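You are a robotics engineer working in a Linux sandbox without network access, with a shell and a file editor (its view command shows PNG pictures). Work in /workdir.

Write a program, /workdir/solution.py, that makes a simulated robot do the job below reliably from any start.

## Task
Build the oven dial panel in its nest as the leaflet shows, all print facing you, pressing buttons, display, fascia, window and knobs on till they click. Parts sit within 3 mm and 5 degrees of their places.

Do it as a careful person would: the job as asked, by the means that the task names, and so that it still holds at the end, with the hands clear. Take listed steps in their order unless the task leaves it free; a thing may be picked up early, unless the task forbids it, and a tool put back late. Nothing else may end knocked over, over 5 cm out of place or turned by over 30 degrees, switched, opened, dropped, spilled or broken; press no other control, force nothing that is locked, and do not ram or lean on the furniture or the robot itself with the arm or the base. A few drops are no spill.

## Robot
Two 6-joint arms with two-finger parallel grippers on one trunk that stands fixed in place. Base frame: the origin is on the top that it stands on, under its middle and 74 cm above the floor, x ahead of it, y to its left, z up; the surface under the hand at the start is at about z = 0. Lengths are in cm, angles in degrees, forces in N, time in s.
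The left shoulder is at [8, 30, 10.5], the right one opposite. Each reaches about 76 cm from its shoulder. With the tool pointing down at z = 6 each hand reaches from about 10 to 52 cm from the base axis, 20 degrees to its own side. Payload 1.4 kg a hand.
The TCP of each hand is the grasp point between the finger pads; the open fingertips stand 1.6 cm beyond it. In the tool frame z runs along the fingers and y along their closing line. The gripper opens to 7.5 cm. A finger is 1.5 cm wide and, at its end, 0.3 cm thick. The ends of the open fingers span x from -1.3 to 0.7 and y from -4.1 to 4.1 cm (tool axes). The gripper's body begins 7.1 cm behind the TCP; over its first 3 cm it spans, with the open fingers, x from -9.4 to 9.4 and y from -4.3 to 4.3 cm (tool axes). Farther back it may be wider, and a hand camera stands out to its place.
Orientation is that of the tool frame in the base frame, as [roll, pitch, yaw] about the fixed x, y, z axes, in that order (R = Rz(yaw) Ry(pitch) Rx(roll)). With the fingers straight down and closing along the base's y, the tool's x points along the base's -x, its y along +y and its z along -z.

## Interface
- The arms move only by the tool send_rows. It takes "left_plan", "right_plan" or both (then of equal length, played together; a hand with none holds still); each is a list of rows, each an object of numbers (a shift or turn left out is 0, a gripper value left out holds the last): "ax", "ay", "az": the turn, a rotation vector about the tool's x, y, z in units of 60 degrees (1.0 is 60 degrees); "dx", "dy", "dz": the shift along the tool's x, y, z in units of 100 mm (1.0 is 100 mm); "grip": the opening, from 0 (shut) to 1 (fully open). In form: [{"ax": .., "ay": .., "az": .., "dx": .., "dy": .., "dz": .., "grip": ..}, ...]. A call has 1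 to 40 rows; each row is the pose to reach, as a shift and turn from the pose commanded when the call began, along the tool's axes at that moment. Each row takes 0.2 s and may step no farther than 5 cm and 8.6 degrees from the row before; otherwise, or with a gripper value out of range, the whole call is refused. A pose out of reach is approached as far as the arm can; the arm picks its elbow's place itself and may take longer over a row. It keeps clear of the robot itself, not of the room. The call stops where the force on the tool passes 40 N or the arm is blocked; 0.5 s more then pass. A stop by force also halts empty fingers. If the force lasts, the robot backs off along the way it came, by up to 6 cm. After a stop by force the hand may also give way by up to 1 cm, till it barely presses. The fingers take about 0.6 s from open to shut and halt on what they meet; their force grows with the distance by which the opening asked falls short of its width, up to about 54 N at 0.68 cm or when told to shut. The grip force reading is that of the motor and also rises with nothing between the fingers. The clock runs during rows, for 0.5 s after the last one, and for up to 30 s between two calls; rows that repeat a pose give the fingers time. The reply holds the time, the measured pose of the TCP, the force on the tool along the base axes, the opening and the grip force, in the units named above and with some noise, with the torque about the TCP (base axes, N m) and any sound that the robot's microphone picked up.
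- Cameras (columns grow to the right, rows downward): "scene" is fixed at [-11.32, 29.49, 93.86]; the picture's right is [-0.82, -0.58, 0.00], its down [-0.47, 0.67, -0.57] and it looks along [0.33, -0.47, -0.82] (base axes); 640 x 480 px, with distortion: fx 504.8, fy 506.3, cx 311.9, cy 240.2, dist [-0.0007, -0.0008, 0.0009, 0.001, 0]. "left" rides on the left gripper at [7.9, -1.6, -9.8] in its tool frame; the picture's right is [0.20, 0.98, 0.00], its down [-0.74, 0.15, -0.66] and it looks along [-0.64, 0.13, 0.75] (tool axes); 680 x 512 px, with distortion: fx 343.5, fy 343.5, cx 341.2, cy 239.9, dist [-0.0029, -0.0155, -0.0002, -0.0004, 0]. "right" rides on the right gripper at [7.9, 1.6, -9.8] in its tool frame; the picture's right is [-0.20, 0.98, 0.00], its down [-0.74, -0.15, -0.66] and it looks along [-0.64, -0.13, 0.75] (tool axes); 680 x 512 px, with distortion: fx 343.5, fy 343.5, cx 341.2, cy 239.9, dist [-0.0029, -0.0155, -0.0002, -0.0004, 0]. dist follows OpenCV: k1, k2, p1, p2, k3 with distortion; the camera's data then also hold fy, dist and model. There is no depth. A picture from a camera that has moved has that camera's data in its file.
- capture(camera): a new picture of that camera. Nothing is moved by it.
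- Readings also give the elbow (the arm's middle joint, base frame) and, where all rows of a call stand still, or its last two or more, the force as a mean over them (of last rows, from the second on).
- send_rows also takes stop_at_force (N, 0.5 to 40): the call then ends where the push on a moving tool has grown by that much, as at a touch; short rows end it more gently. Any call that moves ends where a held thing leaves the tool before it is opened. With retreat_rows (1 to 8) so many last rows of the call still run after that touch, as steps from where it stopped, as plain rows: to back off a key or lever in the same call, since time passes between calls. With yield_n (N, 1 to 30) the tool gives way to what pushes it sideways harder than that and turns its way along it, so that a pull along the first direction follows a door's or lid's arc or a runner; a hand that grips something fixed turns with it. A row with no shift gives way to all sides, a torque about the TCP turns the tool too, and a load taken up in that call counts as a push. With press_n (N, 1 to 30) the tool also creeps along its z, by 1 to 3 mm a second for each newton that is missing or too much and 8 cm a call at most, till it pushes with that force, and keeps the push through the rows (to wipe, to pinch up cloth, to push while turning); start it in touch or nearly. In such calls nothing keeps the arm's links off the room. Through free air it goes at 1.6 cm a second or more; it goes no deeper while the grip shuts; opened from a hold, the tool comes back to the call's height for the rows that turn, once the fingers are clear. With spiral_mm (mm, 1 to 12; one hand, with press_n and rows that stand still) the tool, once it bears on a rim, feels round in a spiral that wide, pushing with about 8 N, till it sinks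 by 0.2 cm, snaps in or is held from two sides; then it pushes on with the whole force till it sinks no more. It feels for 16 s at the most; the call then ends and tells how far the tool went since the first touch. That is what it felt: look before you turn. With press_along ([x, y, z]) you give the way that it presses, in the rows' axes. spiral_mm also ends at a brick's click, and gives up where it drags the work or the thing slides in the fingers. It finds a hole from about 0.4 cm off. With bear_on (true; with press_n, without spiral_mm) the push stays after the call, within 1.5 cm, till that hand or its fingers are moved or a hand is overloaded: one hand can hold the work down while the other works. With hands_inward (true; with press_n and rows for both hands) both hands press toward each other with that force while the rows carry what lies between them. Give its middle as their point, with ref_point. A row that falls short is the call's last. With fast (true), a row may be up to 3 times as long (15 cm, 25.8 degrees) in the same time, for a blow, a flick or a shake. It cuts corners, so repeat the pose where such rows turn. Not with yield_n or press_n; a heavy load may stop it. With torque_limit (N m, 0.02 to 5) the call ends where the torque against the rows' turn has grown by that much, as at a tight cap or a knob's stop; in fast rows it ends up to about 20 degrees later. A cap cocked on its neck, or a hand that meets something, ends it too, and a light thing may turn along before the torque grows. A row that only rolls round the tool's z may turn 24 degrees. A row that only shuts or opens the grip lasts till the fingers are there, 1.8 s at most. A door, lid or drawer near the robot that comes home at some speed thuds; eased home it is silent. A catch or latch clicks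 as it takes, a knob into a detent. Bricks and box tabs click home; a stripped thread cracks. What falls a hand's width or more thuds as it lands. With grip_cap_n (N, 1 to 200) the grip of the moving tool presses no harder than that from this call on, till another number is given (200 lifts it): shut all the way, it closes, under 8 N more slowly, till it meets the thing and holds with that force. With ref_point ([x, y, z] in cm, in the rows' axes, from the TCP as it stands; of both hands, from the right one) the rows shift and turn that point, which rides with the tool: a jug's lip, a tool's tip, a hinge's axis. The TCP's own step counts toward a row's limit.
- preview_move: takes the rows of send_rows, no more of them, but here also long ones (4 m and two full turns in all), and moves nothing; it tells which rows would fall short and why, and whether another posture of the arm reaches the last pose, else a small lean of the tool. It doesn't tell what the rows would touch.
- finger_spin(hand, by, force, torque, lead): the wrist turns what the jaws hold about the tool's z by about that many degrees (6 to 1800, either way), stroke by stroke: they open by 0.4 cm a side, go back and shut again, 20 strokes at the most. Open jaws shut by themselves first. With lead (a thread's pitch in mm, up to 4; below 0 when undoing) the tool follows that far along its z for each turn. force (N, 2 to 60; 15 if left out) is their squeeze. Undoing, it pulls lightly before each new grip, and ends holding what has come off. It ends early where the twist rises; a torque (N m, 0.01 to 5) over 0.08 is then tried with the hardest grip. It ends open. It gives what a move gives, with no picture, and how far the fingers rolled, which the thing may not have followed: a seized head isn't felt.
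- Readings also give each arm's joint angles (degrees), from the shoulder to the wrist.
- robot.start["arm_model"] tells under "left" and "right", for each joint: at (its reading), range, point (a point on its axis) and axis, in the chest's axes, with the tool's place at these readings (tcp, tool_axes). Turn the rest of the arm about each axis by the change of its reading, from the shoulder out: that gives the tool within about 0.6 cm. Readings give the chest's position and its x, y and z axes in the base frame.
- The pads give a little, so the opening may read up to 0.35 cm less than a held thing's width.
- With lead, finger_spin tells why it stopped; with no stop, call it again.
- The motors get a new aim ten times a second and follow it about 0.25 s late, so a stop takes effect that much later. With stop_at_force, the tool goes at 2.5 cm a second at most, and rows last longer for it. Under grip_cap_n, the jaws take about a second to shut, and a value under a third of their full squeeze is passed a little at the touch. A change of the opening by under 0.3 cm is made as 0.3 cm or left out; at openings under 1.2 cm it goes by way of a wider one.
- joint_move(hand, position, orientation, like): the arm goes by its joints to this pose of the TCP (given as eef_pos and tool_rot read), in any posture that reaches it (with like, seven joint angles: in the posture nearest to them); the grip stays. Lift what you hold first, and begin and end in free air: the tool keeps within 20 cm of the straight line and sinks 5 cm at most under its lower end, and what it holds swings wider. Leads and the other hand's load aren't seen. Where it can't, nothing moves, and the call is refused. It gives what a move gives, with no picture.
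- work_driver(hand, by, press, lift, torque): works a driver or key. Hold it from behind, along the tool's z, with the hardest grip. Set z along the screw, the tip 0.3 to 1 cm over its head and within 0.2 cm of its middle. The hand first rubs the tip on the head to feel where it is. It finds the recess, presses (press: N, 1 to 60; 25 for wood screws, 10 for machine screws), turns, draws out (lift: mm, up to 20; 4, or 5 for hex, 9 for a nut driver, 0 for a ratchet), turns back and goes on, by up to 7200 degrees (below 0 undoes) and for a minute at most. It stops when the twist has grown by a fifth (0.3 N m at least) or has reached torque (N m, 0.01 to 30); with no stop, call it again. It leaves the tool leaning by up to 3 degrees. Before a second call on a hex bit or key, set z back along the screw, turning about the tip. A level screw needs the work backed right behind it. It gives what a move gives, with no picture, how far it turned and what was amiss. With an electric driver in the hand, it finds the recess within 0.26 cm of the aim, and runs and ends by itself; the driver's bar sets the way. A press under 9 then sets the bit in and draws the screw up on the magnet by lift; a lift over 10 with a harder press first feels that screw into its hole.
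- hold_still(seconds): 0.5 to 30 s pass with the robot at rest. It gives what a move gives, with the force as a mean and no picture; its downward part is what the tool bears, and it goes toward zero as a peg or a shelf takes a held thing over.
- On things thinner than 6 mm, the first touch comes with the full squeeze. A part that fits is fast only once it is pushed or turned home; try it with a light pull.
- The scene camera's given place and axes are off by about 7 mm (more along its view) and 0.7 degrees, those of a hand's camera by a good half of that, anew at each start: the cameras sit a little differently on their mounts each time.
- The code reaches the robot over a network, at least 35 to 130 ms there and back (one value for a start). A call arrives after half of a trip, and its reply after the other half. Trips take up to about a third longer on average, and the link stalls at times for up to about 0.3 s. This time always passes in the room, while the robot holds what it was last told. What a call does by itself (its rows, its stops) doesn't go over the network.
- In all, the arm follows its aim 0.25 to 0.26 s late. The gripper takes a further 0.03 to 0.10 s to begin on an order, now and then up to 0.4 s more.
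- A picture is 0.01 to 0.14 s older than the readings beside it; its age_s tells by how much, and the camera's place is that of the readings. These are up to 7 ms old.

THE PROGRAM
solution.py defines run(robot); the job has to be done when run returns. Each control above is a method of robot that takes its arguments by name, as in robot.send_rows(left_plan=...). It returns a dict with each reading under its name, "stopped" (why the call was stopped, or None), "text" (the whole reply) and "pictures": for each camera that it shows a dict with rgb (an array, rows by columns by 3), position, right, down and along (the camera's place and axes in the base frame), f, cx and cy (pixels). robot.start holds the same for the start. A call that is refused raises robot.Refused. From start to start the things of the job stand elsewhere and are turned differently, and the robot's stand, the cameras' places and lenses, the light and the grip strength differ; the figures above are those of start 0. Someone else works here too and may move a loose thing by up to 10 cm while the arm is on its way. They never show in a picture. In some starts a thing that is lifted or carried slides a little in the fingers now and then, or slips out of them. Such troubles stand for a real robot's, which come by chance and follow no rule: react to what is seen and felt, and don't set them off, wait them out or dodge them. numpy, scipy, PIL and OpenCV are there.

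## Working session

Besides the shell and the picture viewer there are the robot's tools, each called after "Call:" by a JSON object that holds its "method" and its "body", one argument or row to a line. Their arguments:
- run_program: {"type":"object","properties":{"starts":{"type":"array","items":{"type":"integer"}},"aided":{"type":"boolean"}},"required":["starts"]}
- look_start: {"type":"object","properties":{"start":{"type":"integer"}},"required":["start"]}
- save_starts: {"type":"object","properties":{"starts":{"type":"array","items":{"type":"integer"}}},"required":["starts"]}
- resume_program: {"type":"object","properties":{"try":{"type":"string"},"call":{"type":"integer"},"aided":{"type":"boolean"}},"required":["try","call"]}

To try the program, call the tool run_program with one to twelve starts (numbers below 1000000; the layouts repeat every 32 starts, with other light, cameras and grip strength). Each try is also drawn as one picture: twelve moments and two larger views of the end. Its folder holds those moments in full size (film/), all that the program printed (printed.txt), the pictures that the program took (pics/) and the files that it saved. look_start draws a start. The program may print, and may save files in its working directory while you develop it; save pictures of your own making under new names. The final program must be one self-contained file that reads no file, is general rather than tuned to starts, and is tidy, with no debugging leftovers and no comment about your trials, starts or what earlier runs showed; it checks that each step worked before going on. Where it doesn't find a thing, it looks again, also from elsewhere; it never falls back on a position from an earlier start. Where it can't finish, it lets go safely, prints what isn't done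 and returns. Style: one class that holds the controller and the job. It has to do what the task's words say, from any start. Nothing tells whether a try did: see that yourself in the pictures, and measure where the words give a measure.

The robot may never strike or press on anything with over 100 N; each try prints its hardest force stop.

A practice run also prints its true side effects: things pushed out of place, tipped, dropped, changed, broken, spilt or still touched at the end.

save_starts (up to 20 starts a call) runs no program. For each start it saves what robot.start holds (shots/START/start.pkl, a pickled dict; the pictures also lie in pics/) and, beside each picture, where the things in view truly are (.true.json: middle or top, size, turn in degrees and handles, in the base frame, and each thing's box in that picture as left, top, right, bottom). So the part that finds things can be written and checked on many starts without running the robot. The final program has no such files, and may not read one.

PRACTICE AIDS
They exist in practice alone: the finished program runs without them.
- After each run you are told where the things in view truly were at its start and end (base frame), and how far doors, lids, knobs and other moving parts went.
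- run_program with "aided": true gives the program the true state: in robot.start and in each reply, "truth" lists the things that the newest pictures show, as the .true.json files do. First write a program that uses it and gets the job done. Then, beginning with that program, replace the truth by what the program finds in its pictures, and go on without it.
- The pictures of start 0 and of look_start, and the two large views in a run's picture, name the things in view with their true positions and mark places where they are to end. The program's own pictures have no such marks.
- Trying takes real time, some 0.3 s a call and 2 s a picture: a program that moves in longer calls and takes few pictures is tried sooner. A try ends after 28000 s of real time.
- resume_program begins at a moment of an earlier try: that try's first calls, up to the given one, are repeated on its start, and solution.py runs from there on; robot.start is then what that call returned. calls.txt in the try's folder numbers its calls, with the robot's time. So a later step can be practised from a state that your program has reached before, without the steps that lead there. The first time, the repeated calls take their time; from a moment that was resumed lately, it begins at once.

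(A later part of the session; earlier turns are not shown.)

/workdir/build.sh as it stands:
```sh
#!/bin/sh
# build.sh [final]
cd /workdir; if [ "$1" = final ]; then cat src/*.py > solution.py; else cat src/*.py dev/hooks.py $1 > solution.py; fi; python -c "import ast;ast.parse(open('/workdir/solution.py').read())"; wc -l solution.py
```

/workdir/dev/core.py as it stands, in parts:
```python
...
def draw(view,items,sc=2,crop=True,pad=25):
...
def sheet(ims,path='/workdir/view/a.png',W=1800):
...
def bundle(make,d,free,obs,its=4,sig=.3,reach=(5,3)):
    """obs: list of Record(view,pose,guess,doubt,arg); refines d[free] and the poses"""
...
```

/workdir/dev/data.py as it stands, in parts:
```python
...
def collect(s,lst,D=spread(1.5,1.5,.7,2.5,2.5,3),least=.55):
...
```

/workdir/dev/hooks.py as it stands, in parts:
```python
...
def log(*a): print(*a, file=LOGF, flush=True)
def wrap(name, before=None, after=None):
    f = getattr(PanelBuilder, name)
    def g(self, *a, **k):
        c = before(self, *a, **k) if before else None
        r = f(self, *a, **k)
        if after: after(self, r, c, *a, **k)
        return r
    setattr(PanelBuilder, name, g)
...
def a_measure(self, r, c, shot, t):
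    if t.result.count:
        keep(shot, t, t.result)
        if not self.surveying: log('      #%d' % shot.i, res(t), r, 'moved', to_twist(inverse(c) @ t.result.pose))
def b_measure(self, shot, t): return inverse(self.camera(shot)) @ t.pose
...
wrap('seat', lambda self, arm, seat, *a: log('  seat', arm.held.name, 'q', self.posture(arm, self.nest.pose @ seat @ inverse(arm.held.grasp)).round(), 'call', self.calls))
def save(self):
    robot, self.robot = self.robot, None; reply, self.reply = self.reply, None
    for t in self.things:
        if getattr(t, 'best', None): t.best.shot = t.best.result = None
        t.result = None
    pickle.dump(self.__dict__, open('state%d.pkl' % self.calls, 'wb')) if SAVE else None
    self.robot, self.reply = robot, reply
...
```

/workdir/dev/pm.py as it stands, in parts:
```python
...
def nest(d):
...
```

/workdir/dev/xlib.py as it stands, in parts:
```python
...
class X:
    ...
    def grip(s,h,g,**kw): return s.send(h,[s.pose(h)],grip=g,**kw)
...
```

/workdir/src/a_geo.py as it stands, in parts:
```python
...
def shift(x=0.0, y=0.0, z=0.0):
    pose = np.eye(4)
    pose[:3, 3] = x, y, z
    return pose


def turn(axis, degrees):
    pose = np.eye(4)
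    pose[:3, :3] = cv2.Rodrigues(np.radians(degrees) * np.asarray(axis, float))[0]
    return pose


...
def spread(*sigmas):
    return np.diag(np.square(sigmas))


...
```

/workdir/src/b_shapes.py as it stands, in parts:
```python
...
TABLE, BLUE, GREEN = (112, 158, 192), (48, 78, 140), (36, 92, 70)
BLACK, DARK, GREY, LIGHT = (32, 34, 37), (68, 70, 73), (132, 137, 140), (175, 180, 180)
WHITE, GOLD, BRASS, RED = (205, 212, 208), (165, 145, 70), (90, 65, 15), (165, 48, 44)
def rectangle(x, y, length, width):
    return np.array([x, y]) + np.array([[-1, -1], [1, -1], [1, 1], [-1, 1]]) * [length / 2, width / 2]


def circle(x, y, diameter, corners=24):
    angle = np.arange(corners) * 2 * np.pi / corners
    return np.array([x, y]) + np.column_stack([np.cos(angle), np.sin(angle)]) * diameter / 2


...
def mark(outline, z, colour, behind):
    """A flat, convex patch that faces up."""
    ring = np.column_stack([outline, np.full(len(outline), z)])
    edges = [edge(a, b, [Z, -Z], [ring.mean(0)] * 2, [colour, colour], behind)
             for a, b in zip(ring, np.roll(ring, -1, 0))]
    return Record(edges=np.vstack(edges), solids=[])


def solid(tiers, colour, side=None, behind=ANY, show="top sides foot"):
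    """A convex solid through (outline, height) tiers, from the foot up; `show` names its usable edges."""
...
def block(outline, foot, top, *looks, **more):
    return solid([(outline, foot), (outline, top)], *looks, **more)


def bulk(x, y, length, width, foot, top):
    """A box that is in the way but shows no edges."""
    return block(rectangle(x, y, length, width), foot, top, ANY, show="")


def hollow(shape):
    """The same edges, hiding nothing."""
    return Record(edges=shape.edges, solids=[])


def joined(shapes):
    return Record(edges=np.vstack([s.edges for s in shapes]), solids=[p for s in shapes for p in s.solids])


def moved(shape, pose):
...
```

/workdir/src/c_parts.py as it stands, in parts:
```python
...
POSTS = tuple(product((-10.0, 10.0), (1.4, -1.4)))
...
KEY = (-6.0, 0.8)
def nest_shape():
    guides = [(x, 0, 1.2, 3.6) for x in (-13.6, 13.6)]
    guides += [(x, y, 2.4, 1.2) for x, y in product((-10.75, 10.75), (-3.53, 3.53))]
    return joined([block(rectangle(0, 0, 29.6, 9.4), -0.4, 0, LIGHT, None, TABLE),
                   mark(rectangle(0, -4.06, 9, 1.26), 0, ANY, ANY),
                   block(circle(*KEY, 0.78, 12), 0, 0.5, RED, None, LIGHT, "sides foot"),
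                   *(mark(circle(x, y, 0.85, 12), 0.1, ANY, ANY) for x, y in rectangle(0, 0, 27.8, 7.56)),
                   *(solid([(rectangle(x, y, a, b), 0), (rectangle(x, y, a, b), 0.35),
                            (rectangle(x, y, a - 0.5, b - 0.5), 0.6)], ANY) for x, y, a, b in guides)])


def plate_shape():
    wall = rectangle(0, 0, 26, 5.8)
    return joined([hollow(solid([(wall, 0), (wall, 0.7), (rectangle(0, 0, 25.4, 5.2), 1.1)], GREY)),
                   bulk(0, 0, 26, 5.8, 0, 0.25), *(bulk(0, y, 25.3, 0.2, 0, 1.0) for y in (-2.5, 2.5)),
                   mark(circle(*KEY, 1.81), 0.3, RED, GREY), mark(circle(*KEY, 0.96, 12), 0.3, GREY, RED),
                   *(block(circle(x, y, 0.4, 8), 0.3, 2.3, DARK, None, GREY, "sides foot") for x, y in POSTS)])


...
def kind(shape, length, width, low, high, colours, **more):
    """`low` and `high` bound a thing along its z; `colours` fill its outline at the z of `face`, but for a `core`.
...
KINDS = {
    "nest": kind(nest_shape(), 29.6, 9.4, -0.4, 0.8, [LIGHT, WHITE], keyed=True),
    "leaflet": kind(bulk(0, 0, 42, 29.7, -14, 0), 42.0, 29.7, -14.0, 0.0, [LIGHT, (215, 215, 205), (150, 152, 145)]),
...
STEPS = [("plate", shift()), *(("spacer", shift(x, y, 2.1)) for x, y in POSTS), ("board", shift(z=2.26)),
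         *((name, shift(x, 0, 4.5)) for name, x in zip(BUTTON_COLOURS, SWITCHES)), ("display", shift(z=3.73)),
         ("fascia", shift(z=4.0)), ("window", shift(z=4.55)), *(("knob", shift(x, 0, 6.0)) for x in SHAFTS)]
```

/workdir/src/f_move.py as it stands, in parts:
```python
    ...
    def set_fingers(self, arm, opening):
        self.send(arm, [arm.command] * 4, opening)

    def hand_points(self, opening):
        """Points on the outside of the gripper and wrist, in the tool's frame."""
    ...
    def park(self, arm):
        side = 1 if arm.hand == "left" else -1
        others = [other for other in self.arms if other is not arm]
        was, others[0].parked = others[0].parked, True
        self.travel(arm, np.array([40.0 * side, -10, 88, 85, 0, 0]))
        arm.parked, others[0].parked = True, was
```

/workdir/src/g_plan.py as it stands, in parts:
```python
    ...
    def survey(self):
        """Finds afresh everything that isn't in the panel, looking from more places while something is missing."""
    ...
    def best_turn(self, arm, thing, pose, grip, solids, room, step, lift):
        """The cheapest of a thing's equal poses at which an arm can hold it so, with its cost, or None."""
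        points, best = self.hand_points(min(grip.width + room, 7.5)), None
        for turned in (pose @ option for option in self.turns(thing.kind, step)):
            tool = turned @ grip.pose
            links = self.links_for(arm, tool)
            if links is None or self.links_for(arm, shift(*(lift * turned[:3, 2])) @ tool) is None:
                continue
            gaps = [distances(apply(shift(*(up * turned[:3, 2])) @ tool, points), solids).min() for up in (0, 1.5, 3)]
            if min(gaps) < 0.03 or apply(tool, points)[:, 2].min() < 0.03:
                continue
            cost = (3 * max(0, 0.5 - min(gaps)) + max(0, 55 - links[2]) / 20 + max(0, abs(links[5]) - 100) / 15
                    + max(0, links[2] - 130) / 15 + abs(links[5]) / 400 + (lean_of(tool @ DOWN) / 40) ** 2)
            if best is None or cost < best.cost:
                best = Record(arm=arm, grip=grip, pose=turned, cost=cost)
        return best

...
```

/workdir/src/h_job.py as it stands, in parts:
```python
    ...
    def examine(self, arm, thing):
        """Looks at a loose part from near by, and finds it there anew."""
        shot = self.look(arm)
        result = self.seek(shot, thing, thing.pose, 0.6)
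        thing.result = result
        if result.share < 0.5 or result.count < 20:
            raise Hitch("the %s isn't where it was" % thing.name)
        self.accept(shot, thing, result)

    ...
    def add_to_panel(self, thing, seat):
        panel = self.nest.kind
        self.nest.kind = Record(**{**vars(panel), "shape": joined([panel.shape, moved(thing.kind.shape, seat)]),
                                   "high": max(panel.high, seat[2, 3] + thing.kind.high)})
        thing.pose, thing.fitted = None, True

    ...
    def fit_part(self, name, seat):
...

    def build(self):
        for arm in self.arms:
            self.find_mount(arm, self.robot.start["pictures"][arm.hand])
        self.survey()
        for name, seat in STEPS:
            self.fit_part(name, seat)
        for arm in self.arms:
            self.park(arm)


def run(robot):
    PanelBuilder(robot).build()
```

View /workdir/view/a.png

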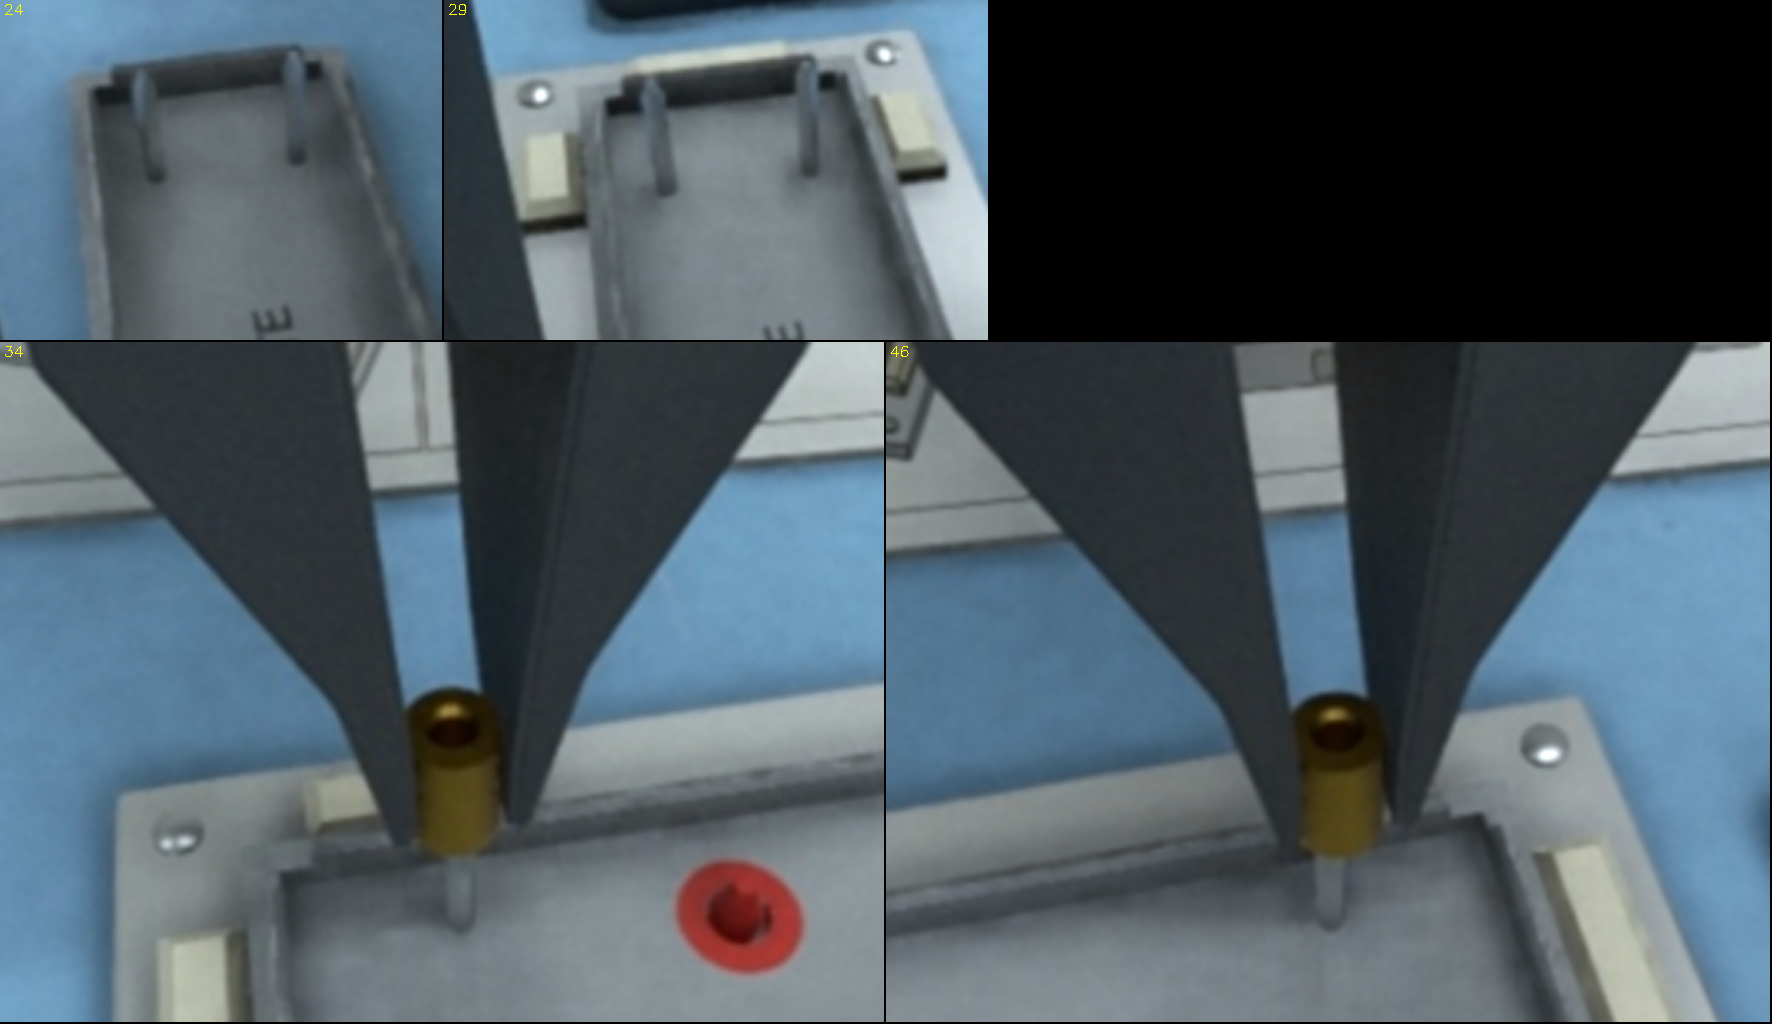

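View /workdir/view/b.png

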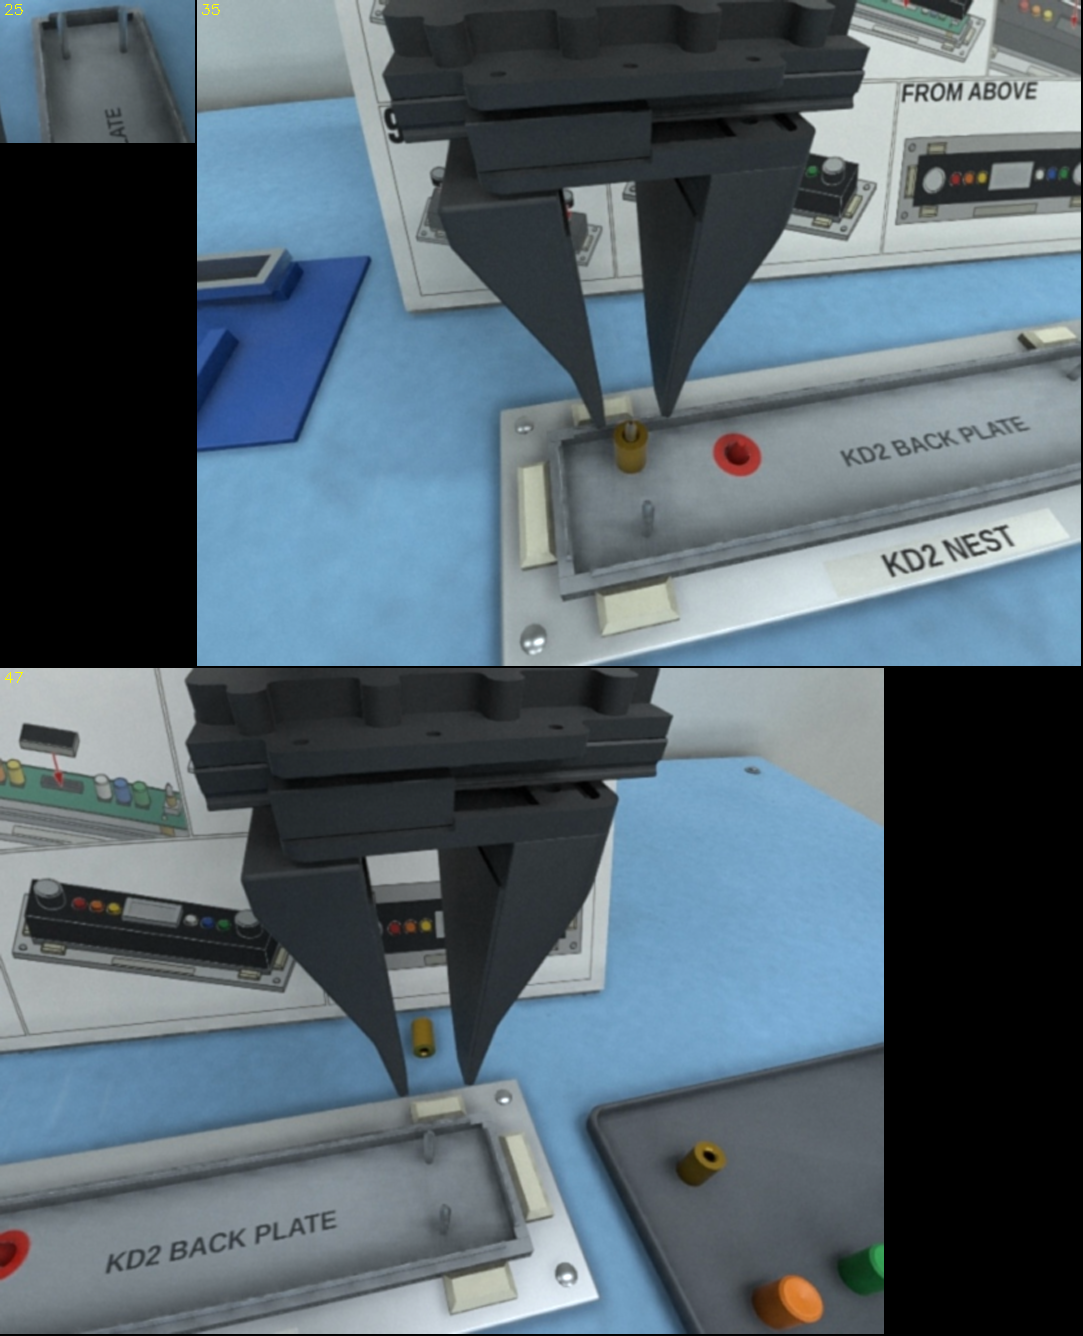

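```bash
cd /workdir/dev && cat data.py; cat t_m.py; sed -n 62,81p pm.py
```

```text
from core import *
exec(open('pm.py').read())
MOUNT={('006_start3','left'):[.04,.15,-.13,.07,.37,-.07],('006_start3','right'):[.16,-.11,-.04,-.11,.19,-.37],('006_start8','left'):[-.04,-.18,.2,0,-.28,.28],('006_start8','right'):[-.19,.22,.09,-.12,.31,0],('005_start0','left'):[.2,-.04,.54,.31,.24,.5],('005_start0','right'):[.08,.15,-.36,.19,.06,.15]}
LOG={r:pickle.load(open(f'/workdir/runs/{r}/log.pkl','rb')) for r in ['005_start0','006_start3','006_start8']}
def mk(run,i):
    tag,h,p,r,_=LOG[run][i]; v=make_view(p,np.ones(3)); m=inverse(tool(r,h))@cam(p)@to_pose(MOUNT[run,h])
    cover_gripper(v,h,m,r[h+'_gripper_width']); return v,tool(r,h)@m
def coarse(v,s,g,D,rng=1.6,st=.8):
    best=None
    for dx,dy in product(np.arange(-rng,rng+.1,st),repeat=2):
        f=fit(v,s,g,D,(16,8,4),start=g@shift(dx,dy))
        if best is None or f.count>best.count: best=f
    return best
def collect(s,lst,D=spread(1.5,1.5,.7,2.5,2.5,3),least=.55):
    obs=[]
    for run,idx,W in lst:
        for i in idx:
            v,C=mk(run,i); g=inverse(C)@W; f=coarse(v,s,g,D)
            if f.share>least: obs.append(Record(view=v,guess=g,doubt=D,pose=f.pose,C=C,i=i,run=run,W=W))
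            else: print('skip',run,i,round(f.share,2))
    return obs
from t_ortho import *
def T(c,yaw,tilt=0): return shift(*c)@turn(Z,yaw)@turn(X,tilt)
ims=[]; D=spread(1.5,1.5,.7,4,4,3)
obs=collect(plate(PLATE),[('006_start3',range(36,46),T((27.7,60.1,0),93)),('006_start8',range(36,48),T((15.6,56.1,0),132)),('005_start0',range(45,58),T((15,2.4,0),-73))],D,least=.4)
d=bundle(plate,PLATE,['h','px','py','pd','f','rx','ry','rD','rd','W'],obs,6)
ims+=[draw(o.view,[(plate(d),o.pose)],1.3,pad=8) for o in obs[1:12:4]]
obs=collect(tray(TRAY),[('005_start0',range(0,8),T((22.7,-53.1,0),-82)),('006_start3',range(63,72),T((16.1,1.1,0),-73))],D,least=.3)
d=bundle(tray,TRAY,[k for k in TRAY if k not in('sh','x1')],obs,10,reach=(8,4))
ims+=[draw(o.view,[(tray(d),o.pose)],1.3,pad=8) for o in obs[1::8]]
obs=collect(display(DISPLAY),[('006_start3',range(72,78),T((9.7,56.1,1.2),-37,20)),('006_start8',range(78,len(LOG['006_start8'])),T((34.2,54.2,1.6),37,20))],D,least=.3)
d=bundle(display,DISPLAY,[k for k in DISPLAY if k not in('L','W')],obs,8)
ims+=[draw(o.view,[(display(d),o.pose)],3,pad=8) for o in obs[::4]]
obs=collect(window(WINDOW),[('006_start3',range(78,84),T((43.3,50,1.9),-90))],D,least=.3)
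d=bundle(window,WINDOW,['gL','gW','W'],obs,8)
for o in obs[:3:2]: ims.append(ortho(o.view,o.pose,-1.6,-19,7,-12,4,22))
sheet(ims)
    return joined(s)
DISPLAY=dict(L=5,W=2.2,h=.8,fL=4.9,fW=2.1,x1=.66,x2=1.53,y1=.52,y2=-.02,a=.34,b=.32,dy=.25,dL=3.85,dW=1.25)
def window(d):
    return joined([block(rectangle(0,0,d['L'],d['W']),-d['h'],0,LIGHT,DARK,ANY,show='top'),mark(rectangle(0,0,d['gL'],d['gW']),0,BLACK,LIGHT)])
WINDOW=dict(L=5.8,W=3,h=.55,gL=4.8,gW=1.95)
def rest(d):
    return joined([block(rectangle(0,0,d['L'],d['W']),0,d['h'],BLUE,None,TABLE)])
REST=dict(L=22,W=12.4,h=.3)
def rounded(L,W,r): return np.vstack([circle(sx*(L/2-r),sy*(W/2-r),2*r,12)[np.arange(3*k,3*k+4)%12] for k,(sx,sy) in enumerate(((1,1),(-1,1),(-1,-1),(1,-1)))])
CAPS=dict(orange=(195,115,35),green=(45,140,70),white=WHITE,red=RED,blue=(45,85,165),yellow=(200,180,45))
def button(d,c,b=DARK): return block(circle(0,0,d['bd'],16),0,d['bh'],c,None,b)
def spacer(d,b=DARK): return joined([block(circle(0,0,d['sd'],16),0,d['sh'],GOLD,(90,65,15),b),mark(circle(0,0,d['so'],8),d['sh']-d['sz'],BLACK,GOLD)])
def knob(d,b=DARK): return joined([block(circle(0,0,d['kd'],24),0,d['kh'],BLACK,None,b),mark(circle(0,0,d['ko'],24),d['kt'],LIGHT,BLACK)])
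def tray(d):
    s=[block(rounded(d['L'],d['W'],d['r']),0,d['h'],DARK,None,TABLE,upper=rounded(d['L2'],d['W2'],d['r']),show='top foot')]; s[0].solids=[]
    for k,c in enumerate(CAPS.values()): s.append(moved(button(d,c),shift(d['x1']+4*k,d['y1'],.4)))
    for k in range(4): s.append(moved(spacer(d),shift(d['x2']+3.8*k,d['y2'],.4)))
    for k in range(2): s.append(moved(knob(d),shift(d['x3']+4.7*k,d['y2'],.4)))
    return joined(s)
TRAY=dict(L=27,W=12,L2=27.5,W2=12.5,r=.8,h=1.2,x1=-10,y1=-2.6,x2=-10,y2=2.6,x3=5.5,bd=1.4,bh=1.75,sd=1.2,sh=1.8,so=.5,sz=.05,kd=2.8,kh=1.7,ko=2.45,kt=1.8)
```

```bash
cd /workdir/dev && cat > t_plate.py <<'E'
from data import *
def T(c,yaw,tilt=0): return shift(*c)@turn(Z,yaw)@turn(X,tilt)
def plate(d):
    s=[hollow(block(rectangle(0,0,d['L'],d['W']),0,d['h'],GREY,None,TABLE)),bulk(0,0,25.9,5.7,0,.25)]
    for sg in (1,-1):
        s.append(block(rectangle(0,sg*d['ty'],d['tL'],d['tt']),d['f'],d['th'],GREY,None,TABLE,show=''))
        s.append(block(rectangle(sg*d['tx'],0,d['tt'],d['tW']),d['f'],d['th'],GREY,None,TABLE,show=''))
        for sy in (1,-1): s.append(block(circle(sg*d['px'],sy*d['py'],d['pd'],8),d['f'],d['ph'],DARK,None,GREY,show='sides foot'))
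    s+=[mark(circle(d['rx'],d['ry'],d['rD'],24),d['f'],RED,GREY),mark(circle(d['rx'],d['ry'],d['rd'],12),d['f'],GREY,RED)]
    return joined(s)
PLATE=dict(L=26,W=5.8,h=.7,ty=2.55,tx=12.64,tL=24,tW=3.9,tt=.12,th=1.1,px=10.,py=1.4,pd=.4,ph=1.3,f=.3,rx=-6,ry=.8,rD=1.82,rd=.97)
D=spread(1.5,1.5,.7,4,4,3)
obs=collect(plate(PLATE),[('006_start3',range(36,46),T((27.7,60.1,0),93)),('006_start8',range(36,48),T((15.6,56.1,0),132)),('005_start0',range(45,58),T((15,2.4,0),-73))],D,least=.4)
d=bundle(plate,PLATE,['h','px','py','pd','f','rx','ry','rD','rd','W'],obs,6)
ims=[draw(o.view,[(plate(d),o.pose)],2,pad=8) for o in obs[1:24:4]]
sheet(ims)
E
python t_plate.py
```

```text
skip 005_start0 55 0.38
dict(L=26.000,W=5.791,h=0.875,ty=2.550,tx=12.640,tL=24.000,tW=3.900,tt=0.120,th=1.100,px=10.005,py=1.404,pd=0.403,ph=1.300,f=0.382,rx=-6.000,ry=0.799,rD=1.811,rd=0.962)
sd>.02: {'h': 0.02, 'f': 0.02}
share 0.666 [0.51 0.54 0.55 0.57 0.59 0.6  0.6  0.61 0.62 0.63]
```

View /workdir/view/a.png

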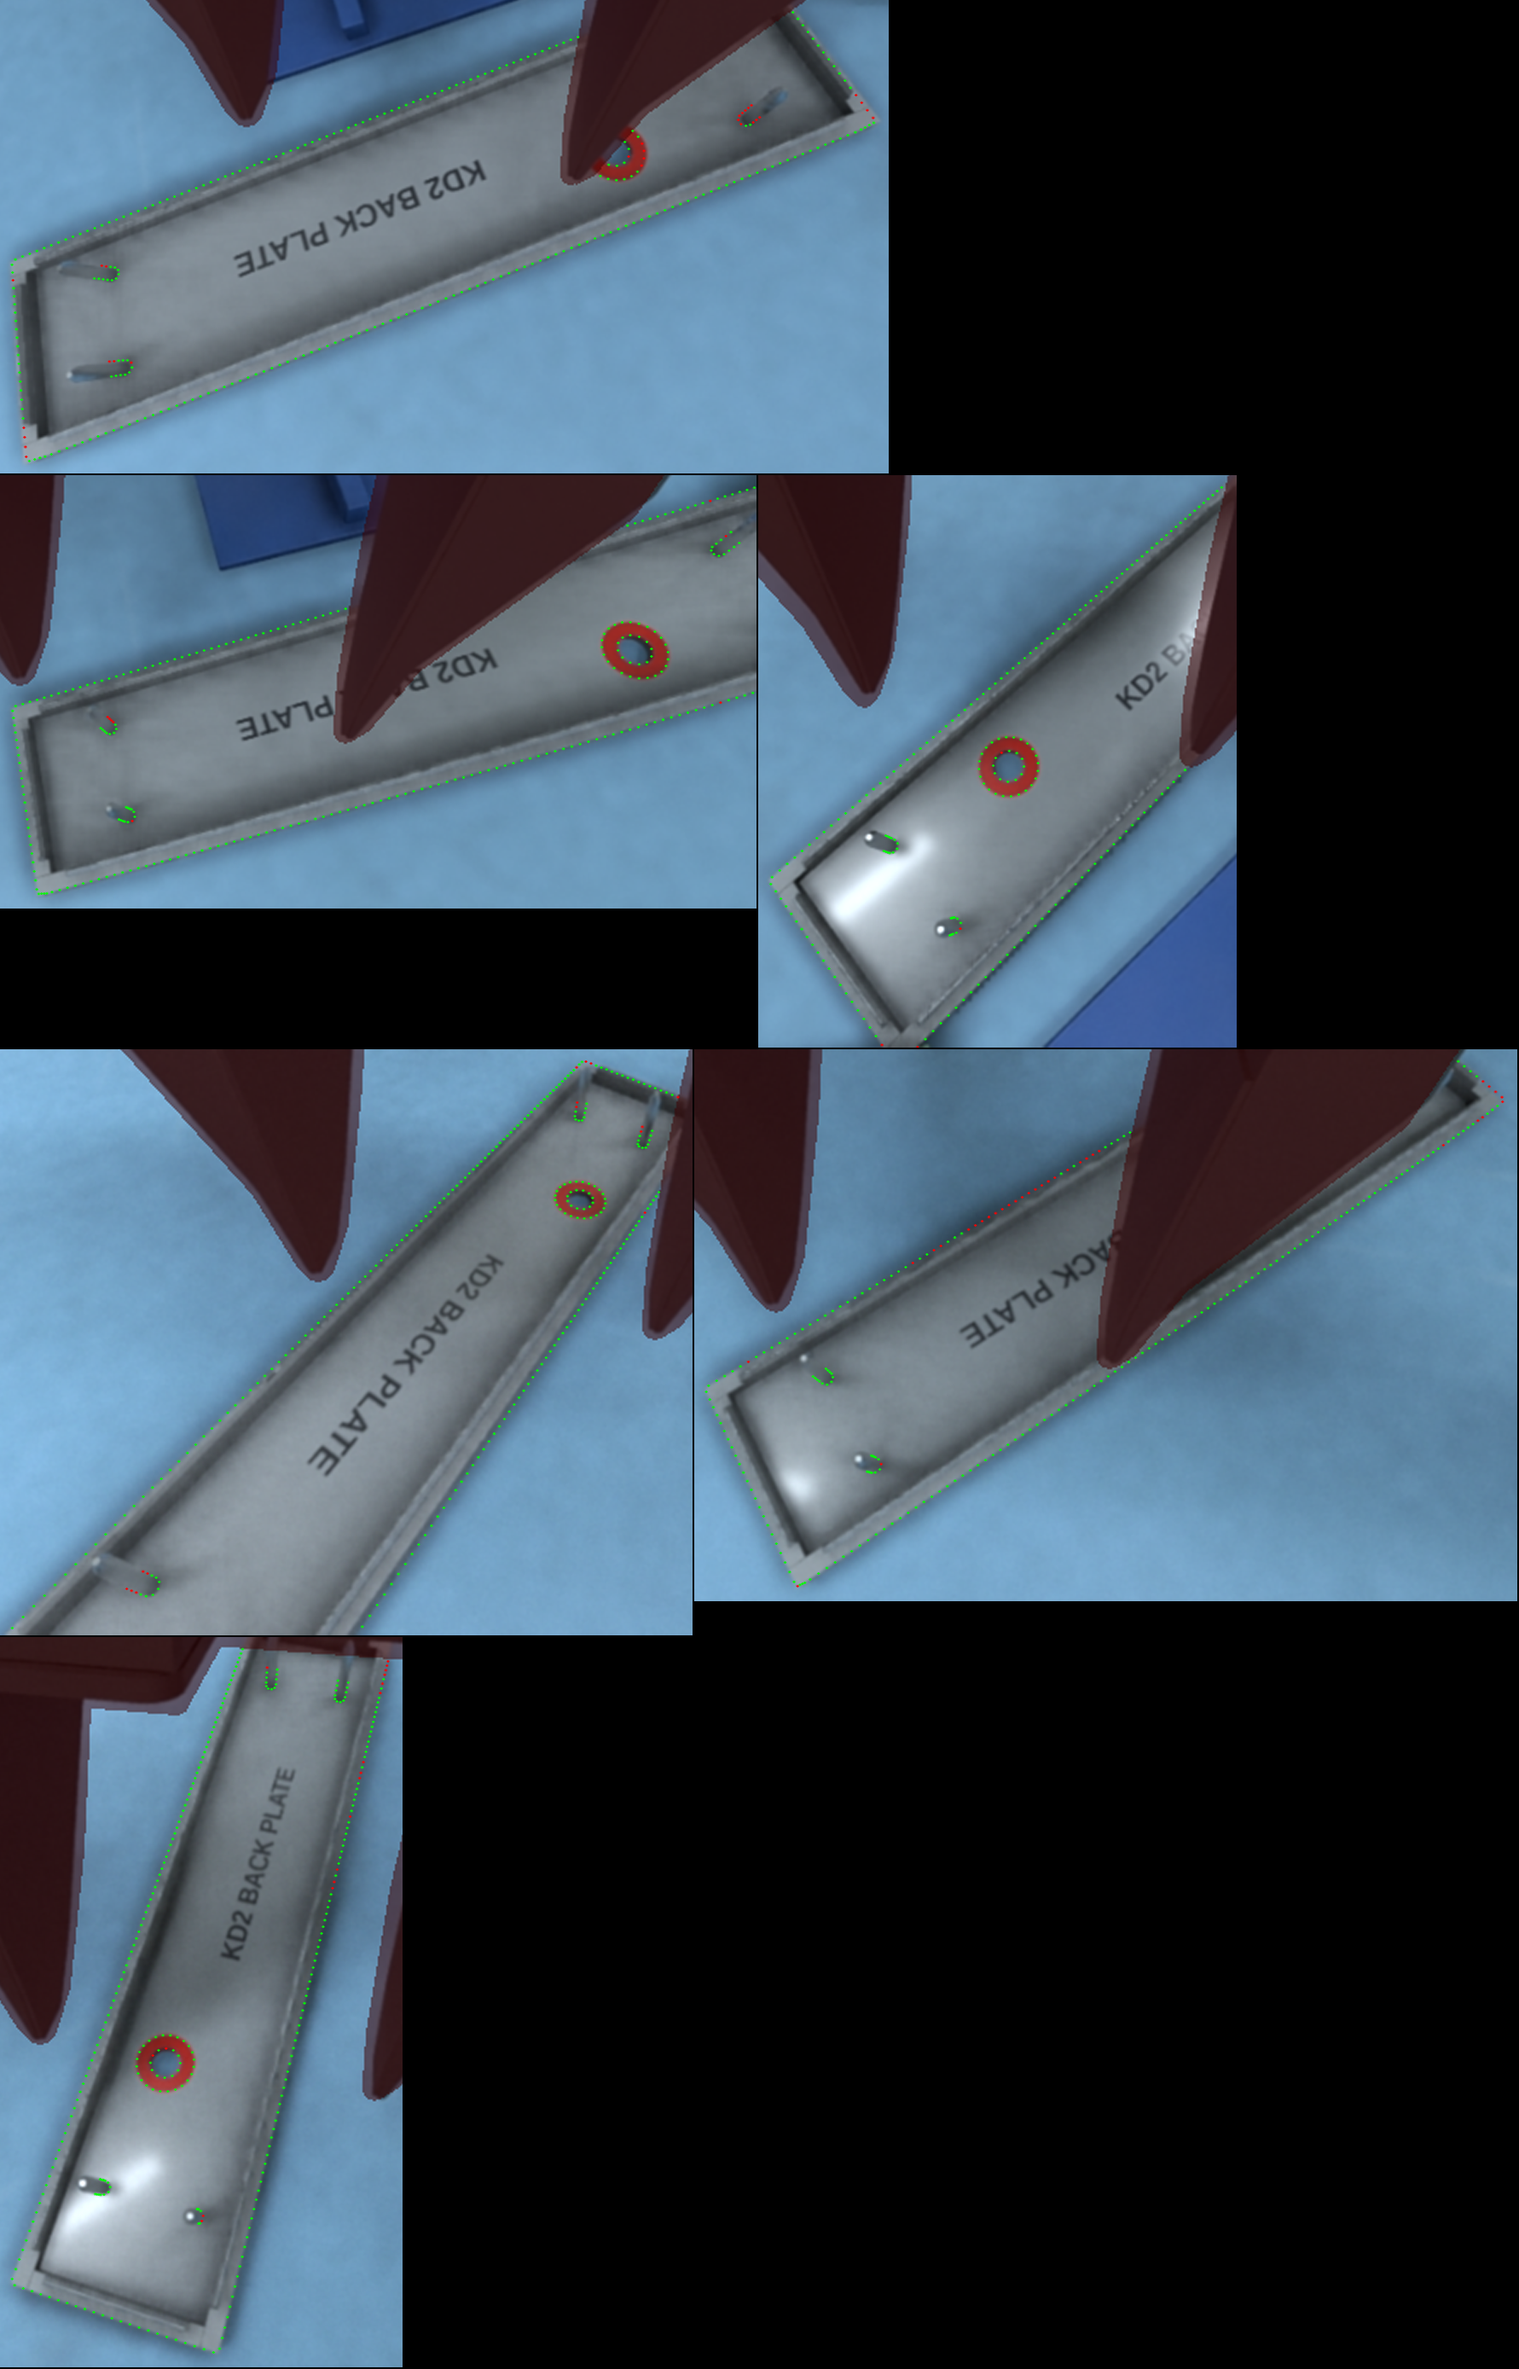

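```bash
cd /workdir && python - <<'E'
def sub(p,a,b):
    s=open(p).read(); assert a in s,(p,a); open(p,'w').write(s.replace(a,b))
c='src/c_parts.py'
sub(c,"block(rectangle(0, 0, 29.6, 9.4), -0.4, 0, LIGHT","block(rectangle(0, 0, 29.6, 9.4), -0.8, 0, LIGHT")
sub(c,"kind(nest_shape(), 29.6, 9.4, -0.4, 0.8,","kind(nest_shape(), 29.6, 9.4, -0.8, 0.8,")
sub(c,'''    wall = rectangle(0, 0, 26, 5.8)
    return joined([hollow(solid([(wall, 0), (wall, 0.7), (rectangle(0, 0, 25.4, 5.2), 1.1)], GREY)),
                   bulk(0, 0, 26, 5.8, 0, 0.25), *(bulk(0, y, 25.3, 0.2, 0, 1.0) for y in (-2.5, 2.5)),
                   mark(circle(*KEY, 1.81), 0.3, RED, GREY), mark(circle(*KEY, 0.96, 12), 0.3, GREY, RED),
                   *(block(circle(x, y, 0.4, 8), 0.3, 2.3, DARK, None, GREY, "sides foot") for x, y in POSTS)])
''','''    return joined([hollow(block(rectangle(0, 0, 26, 5.8), 0, 0.8, GREY, None, TABLE)), bulk(0, 0, 25.9, 5.7, 0, 0.25),
                   *(bulk(0, y, 24, 0.12, 0, 1.15) for y in (-2.55, 2.55)),
                   *(bulk(x, 0, 0.12, 3.9, 0, 1.15) for x in (-12.64, 12.64)),
                   mark(circle(*KEY, 1.81), 0.3, RED, GREY), mark(circle(*KEY, 0.96, 12), 0.3, GREY, RED),
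                   *(block(circle(x, y, 0.4, 8), 0.3, 1.2, DARK, None, GREY, "sides foot") for x, y in POSTS),
                   *(bulk(x, y, 0.25, 0.25, 0.3, 2.8) for x, y in POSTS)])
''')
h='src/h_job.py'
sub(h,'''        panel = self.nest.kind
        self.nest.kind = Record(**{**vars(panel), "shape": joined([panel.shape, moved(thing.kind.shape, seat)]),
''','''        panel, shape = self.nest.kind, moved(thing.kind.shape, seat)
        shape.edges = shape.edges[np.any(shape.edges[:, 24:27] != TABLE, axis=1)]
        self.nest.kind = Record(**{**vars(panel), "shape": joined([panel.shape, shape]),
''')
sub(h,"result.share < 0.5 or result.count < 20","result.share < 0.45 or result.count < 20")
sub(h,'''        for name, seat in STEPS:
            self.fit_part(name, seat)
''','''        for name, seat in STEPS:
            for attempt in range(3):
                try:
                    self.fit_part(name, seat)
                    break
                except Hitch as hitch:
                    if attempt == 2 or any(arm.held for arm in self.arms) or "stopped" in str(hitch):
                        raise
                    self.recover(hitch)
''')
sub(h,'''    def build(self):''','''    def recover(self, hitch):
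        for arm in self.arms:
            if not arm.parked:
                self.set_fingers(arm, min(arm.opening + 0.5, 7.5))
                self.park(arm)
        self.survey()

    def build(self):''')
sub('src/g_plan.py','''        points, best = self.hand_points(min(grip.width + room, 7.5)), None
''','''        points, best = np.vstack([self.hand_points(min(grip.width + more, 7.5)) for more in (0, room)]), None
''')
sub('dev/hooks.py',"def save(self):","wrap('recover', lambda self, h: log('HITCH', h))\ndef save(self):")
sub('dev/hooks.py',"if not self.surveying: log('      #%d' % shot.i,","if not self.surveying and t.name not in ('tray', 'rest'): log('      #%d' % shot.i,")
E
./build.sh
```

```text
1424 solution.py
```

Call:
{"method": "run_program", "body": {
  "starts": [0,14,5,2]
}}

```text
start 0: the program ran to its end; ended at 1001 s after 589 calls; force stops 0; side effects: none; picture: runs/012_start0/film.png
truly, at the start (base frame, cm): grey back plate middle [15.0, 2.4, 1.4], turned -73.0 degrees; dial board middle [38.5, 13.9, 3.1], turned -93.0 degrees; brass spacer middle [23.8, -42.8, 1.3], turned -82.0 degrees; brass spacer middle [24.4, -46.6, 1.3], turned -82.0 degrees; brass spacer middle [25.0, -50.4, 1.3], turned -82.0 degrees; brass spacer middle [25.5, -54.1, 1.3], turned -82.0 degrees; red button middle [20.4, -55.5, 1.3], turned -82.0 degrees; orange button middle [18.7, -43.6, 1.3], turned -82.0 degrees; yellow button middle [21.6, -63.4, 1.3], turned -82.0 degrees; white button middle [19.9, -51.5, 1.3], turned -82.0 degrees; blue button middle [21.0, -59.4, 1.3], turned -82.0 degrees; green button middle [19.3, -47.6, 1.3], turned -82.0 degrees; silver-topped knob middle [26.1, -58.2, 1.3], turned -82.0 degrees;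 silver-topped knob middle [26.8, -62.8, 1.3], turned -82.0 degrees; digit display middle [58.4, 9.6, 0.6], turned -84.0 degrees; black fascia middle [40.1, -50.0, 1.7], turned 96.0 degrees
truly, at the end (base frame, cm): grey back plate middle [28.5, -20.5, 2.2], turned -90.0 degrees; dial board middle [28.6, -20.5, 4.6], turned -90.0 degrees; red button middle [28.6, -12.8, 4.4], turned -20.0 degrees; orange button middle [28.6, -14.6, 4.4], turned 54.0 degrees; yellow button middle [28.6, -16.4, 4.4], turned 68.0 degrees; white button middle [28.6, -24.6, 4.4], turned -21.0 degrees; blue button middle [28.6, -26.4, 4.4], turned -111.0 degrees; green button middle [28.6, -28.2, 4.4], turned -126.0 degrees; silver-topped knob middle [28.6, -31.1, 5.9], turned -22.0 degrees; silver-topped knob middle [28.6, -9.9, 5.9], turned 68.0 degrees; digit display middle [28.6, -20.5, 3.8], turned -90.0 degrees; black fascia middle [28.5, -20.5, 3.3], turned -90.0 degrees; display window middle [28.5, -20.5, 5.2], turned -90.0 degrees; panel parts tray middle [22.7, -53.1, 0.6], turned -82.0 degrees; board rest middle [41.5, 13.8, 0.7], turned -93.0 degrees

start 14: the program ran to its end; ended at 1074 s after 632 calls; force stops 0; side effects: none; picture: runs/012_start14/film.png
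truly, at the start (base frame, cm): grey back plate middle [16.1, 7.2, 1.4], turned 90.0 degrees; dial board middle [31.3, 14.8, 1.9], turned 72.0 degrees; brass spacer middle [27.3, -46.4, 1.3], turned -88.0 degrees; brass spacer middle [27.4, -50.2, 1.3], turned -88.0 degrees; brass spacer middle [27.5, -54.0, 1.3], turned -88.0 degrees; brass spacer middle [27.6, -57.8, 1.3], turned -88.0 degrees; red button middle [22.4, -58.6, 1.3], turned -88.0 degrees; orange button middle [22.1, -46.6, 1.3], turned -88.0 degrees; yellow button middle [22.6, -66.6, 1.3], turned -88.0 degrees; white button middle [22.3, -54.6, 1.3], turned -88.0 degrees; blue button middle [22.5, -62.6, 1.3], turned -88.0 degrees; green button middle [22.2, -50.6, 1.3], turned -88.0 degrees; silver-topped knob middle [27.7, -61.9, 1.3], turned -88.0 degrees; silver-topped knob middle [27.8, -66.6, 1.3], turned -88.0 degrees; digit display middle [11.7, -13.6, 0.6], turned 161.0 degrees; black fascia middle [16.6, -78.3, 1.7], turned -2.0 degrees
truly, at the end (base frame, cm): grey back plate middle [28.5, -25.5, 2.2], turned -90.0 degrees; silver-topped knob middle [28.5, -36.1, 6.4], turned -121.0 degrees; silver-topped knob middle [28.5, -14.9, 6.4], turned 58.0 degrees; black fascia middle [28.5, -25.7, 3.9], turned -90.0 degrees; display window middle [28.5, -25.7, 5.8], turned -90.0 degrees; panel parts tray middle [25.0, -56.5, 0.6], turned -88.0 degrees; pink parts rack middle [30.0, 67.5, 0.8], turned -90.0 degrees; leaflet middle [49.1, -27.2, 13.3], turned -93.0 degrees

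start 5: the program ran to its end; ended at 1101 s after 665 calls; force stops 0; side effects: none; picture: runs/012_start5/film.png
truly, at the start (base frame, cm): grey back plate middle [21.2, 12.9, 1.4], turned 63.0 degrees; dial board middle [46.9, 24.9, 1.9], turned -65.0 degrees; brass spacer middle [30.6, -41.4, 1.3], turned -89.0 degrees; brass spacer middle [30.7, -45.2, 1.3], turned -89.0 degrees; brass spacer middle [30.8, -49.0, 1.3], turned -89.0 degrees; brass spacer middle [30.9, -52.8, 1.3], turned -89.0 degrees; red button middle [25.7, -53.6, 1.3], turned -89.0 degrees; orange button middle [25.4, -41.6, 1.3], turned -89.0 degrees; yellow button middle [25.9, -61.6, 1.3], turned -89.0 degrees; white button middle [25.6, -49.6, 1.3], turned -89.0 degrees; blue button middle [25.8, -57.6, 1.3], turned -89.0 degrees; green button middle [25.5, -45.6, 1.3], turned -89.0 degrees; silver-topped knob middle [31.0, -56.9, 1.3], turned -89.0 degrees; silver-topped knob middle [31.1, -61.6, 1.3], turned -89.0 degrees; digit display middle [40.8, -19.5, 0.6], turned 69.0 degrees; black fascia middle [41.6, -47.3, 1.7], turned -87.0 degrees
truly, at the end (base frame, cm): grey back plate middle [28.5, -20.5, 2.2], turned -90.0 degrees; dial board middle [28.4, -20.6, 4.6], turned -90.0 degrees; orange button middle [28.4, -14.7, 4.4], turned 32.0 degrees; white button middle [28.4, -24.7, 4.4], turned -43.0 degrees; silver-topped knob middle [28.4, -31.2, 6.4], turned -28.0 degrees; silver-topped knob middle [28.4, -10.0, 6.4], turned 55.0 degrees; digit display middle [28.4, -20.6, 3.8], turned -90.0 degrees; black fascia middle [28.3, -20.8, 3.9], turned -90.0 degrees; display window middle [28.3, -20.8, 5.8], turned -90.0 degrees; panel parts tray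 middle [28.3, -51.5, 0.6], turned -89.0 degrees; pink parts rack middle [30.0, 72.5, 0.8], turned -90.0 degrees; board rest middle [38.6, 13.5, 0.7], turned -95.0 degrees

start 2: the program ran to its end; ended at 334 s after 192 calls; force stops 0; side effects: none; picture: runs/012_start2/film.png
truly, at the start (base frame, cm): grey back plate middle [16.6, 50.6, 1.4], turned 136.0 degrees; dial board middle [43.0, 68.0, 1.9], turned 169.0 degrees; brass spacer middle [22.8, 1.0, 1.3], turned -69.0 degrees; brass spacer middle [24.1, -2.5, 1.3], turned -69.0 degrees; brass spacer middle [25.5, -6.1, 1.3], turned -69.0 degrees; brass spacer middle [26.8, -9.6, 1.3], turned -69.0 degrees; red button middle [22.2, -12.0, 1.3], turned -69.0 degrees; orange button middle [17.9, -0.8, 1.3], turned -69.0 degrees; yellow button middle [25.1, -19.5, 1.3], turned -69.0 degrees; white button middle [20.8, -8.3, 1.3], turned -69.0 degrees; blue button middle [23.6, -15.8, 1.3], turned -69.0 degrees; green button middle [19.3, -4.6, 1.3], turned -69.0 degrees; silver-topped knob middle [28.3, -13.4, 1.3], turned -69.0 degrees; silver-topped knob middle [30.0, -17.8, 1.3], turned -69.0 degrees; black fascia middle [50.9, -15.4, 1.7], turned -66.0 degrees; display window middle [40.0, 50.2, 1.4], turned -91.0 degrees
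truly, at the end (base frame, cm): grey back plate middle [28.5, 24.5, 2.2], turned -90.0 degrees; dial board middle [36.1, 65.5, 2.4], turned 165.0 degrees; brass spacer middle [29.9, 14.4, 2.0], turned -10.0 degrees; brass spacer middle [27.1, 14.4, 2.0], turned -19.0 degrees; brass spacer middle [27.1, 34.5, 2.0], turned -11.0 degrees; brass spacer middle [29.9, 34.5, 2.0], turned 57.0 degrees; red button middle [22.2, -12.0, 1.3], turned -69.0 degrees; orange button middle [17.9, -0.8, 1.3], turned -69.0 degrees; white button middle [20.8, -8.3, 1.3], turned -69.0 degrees; blue button middle [23.6, -15.8, 1.3], turned -69.0 degrees; green button middle [19.3, -4.6, 1.3], turned -69.0 degrees; silver-topped knob middle [28.3, -13.4, 1.3], turned -69.0 degrees; black fascia middle [50.9, -15.4, 1.7], turned -66.0 degrees; display window middle [40.0, 50.2, 1.4], turned -91.0 degrees; board rest middle [36.3, 54.8, 0.7], turned -91.0 degrees; leaflet middle [55.3, 29.4, 13.3], turned -88.0 degrees
FAILED Hitch('the arm was stopped: stopped in row 17 (left hand): the held thing left the tool; the commanded pose is now the measured one')
```

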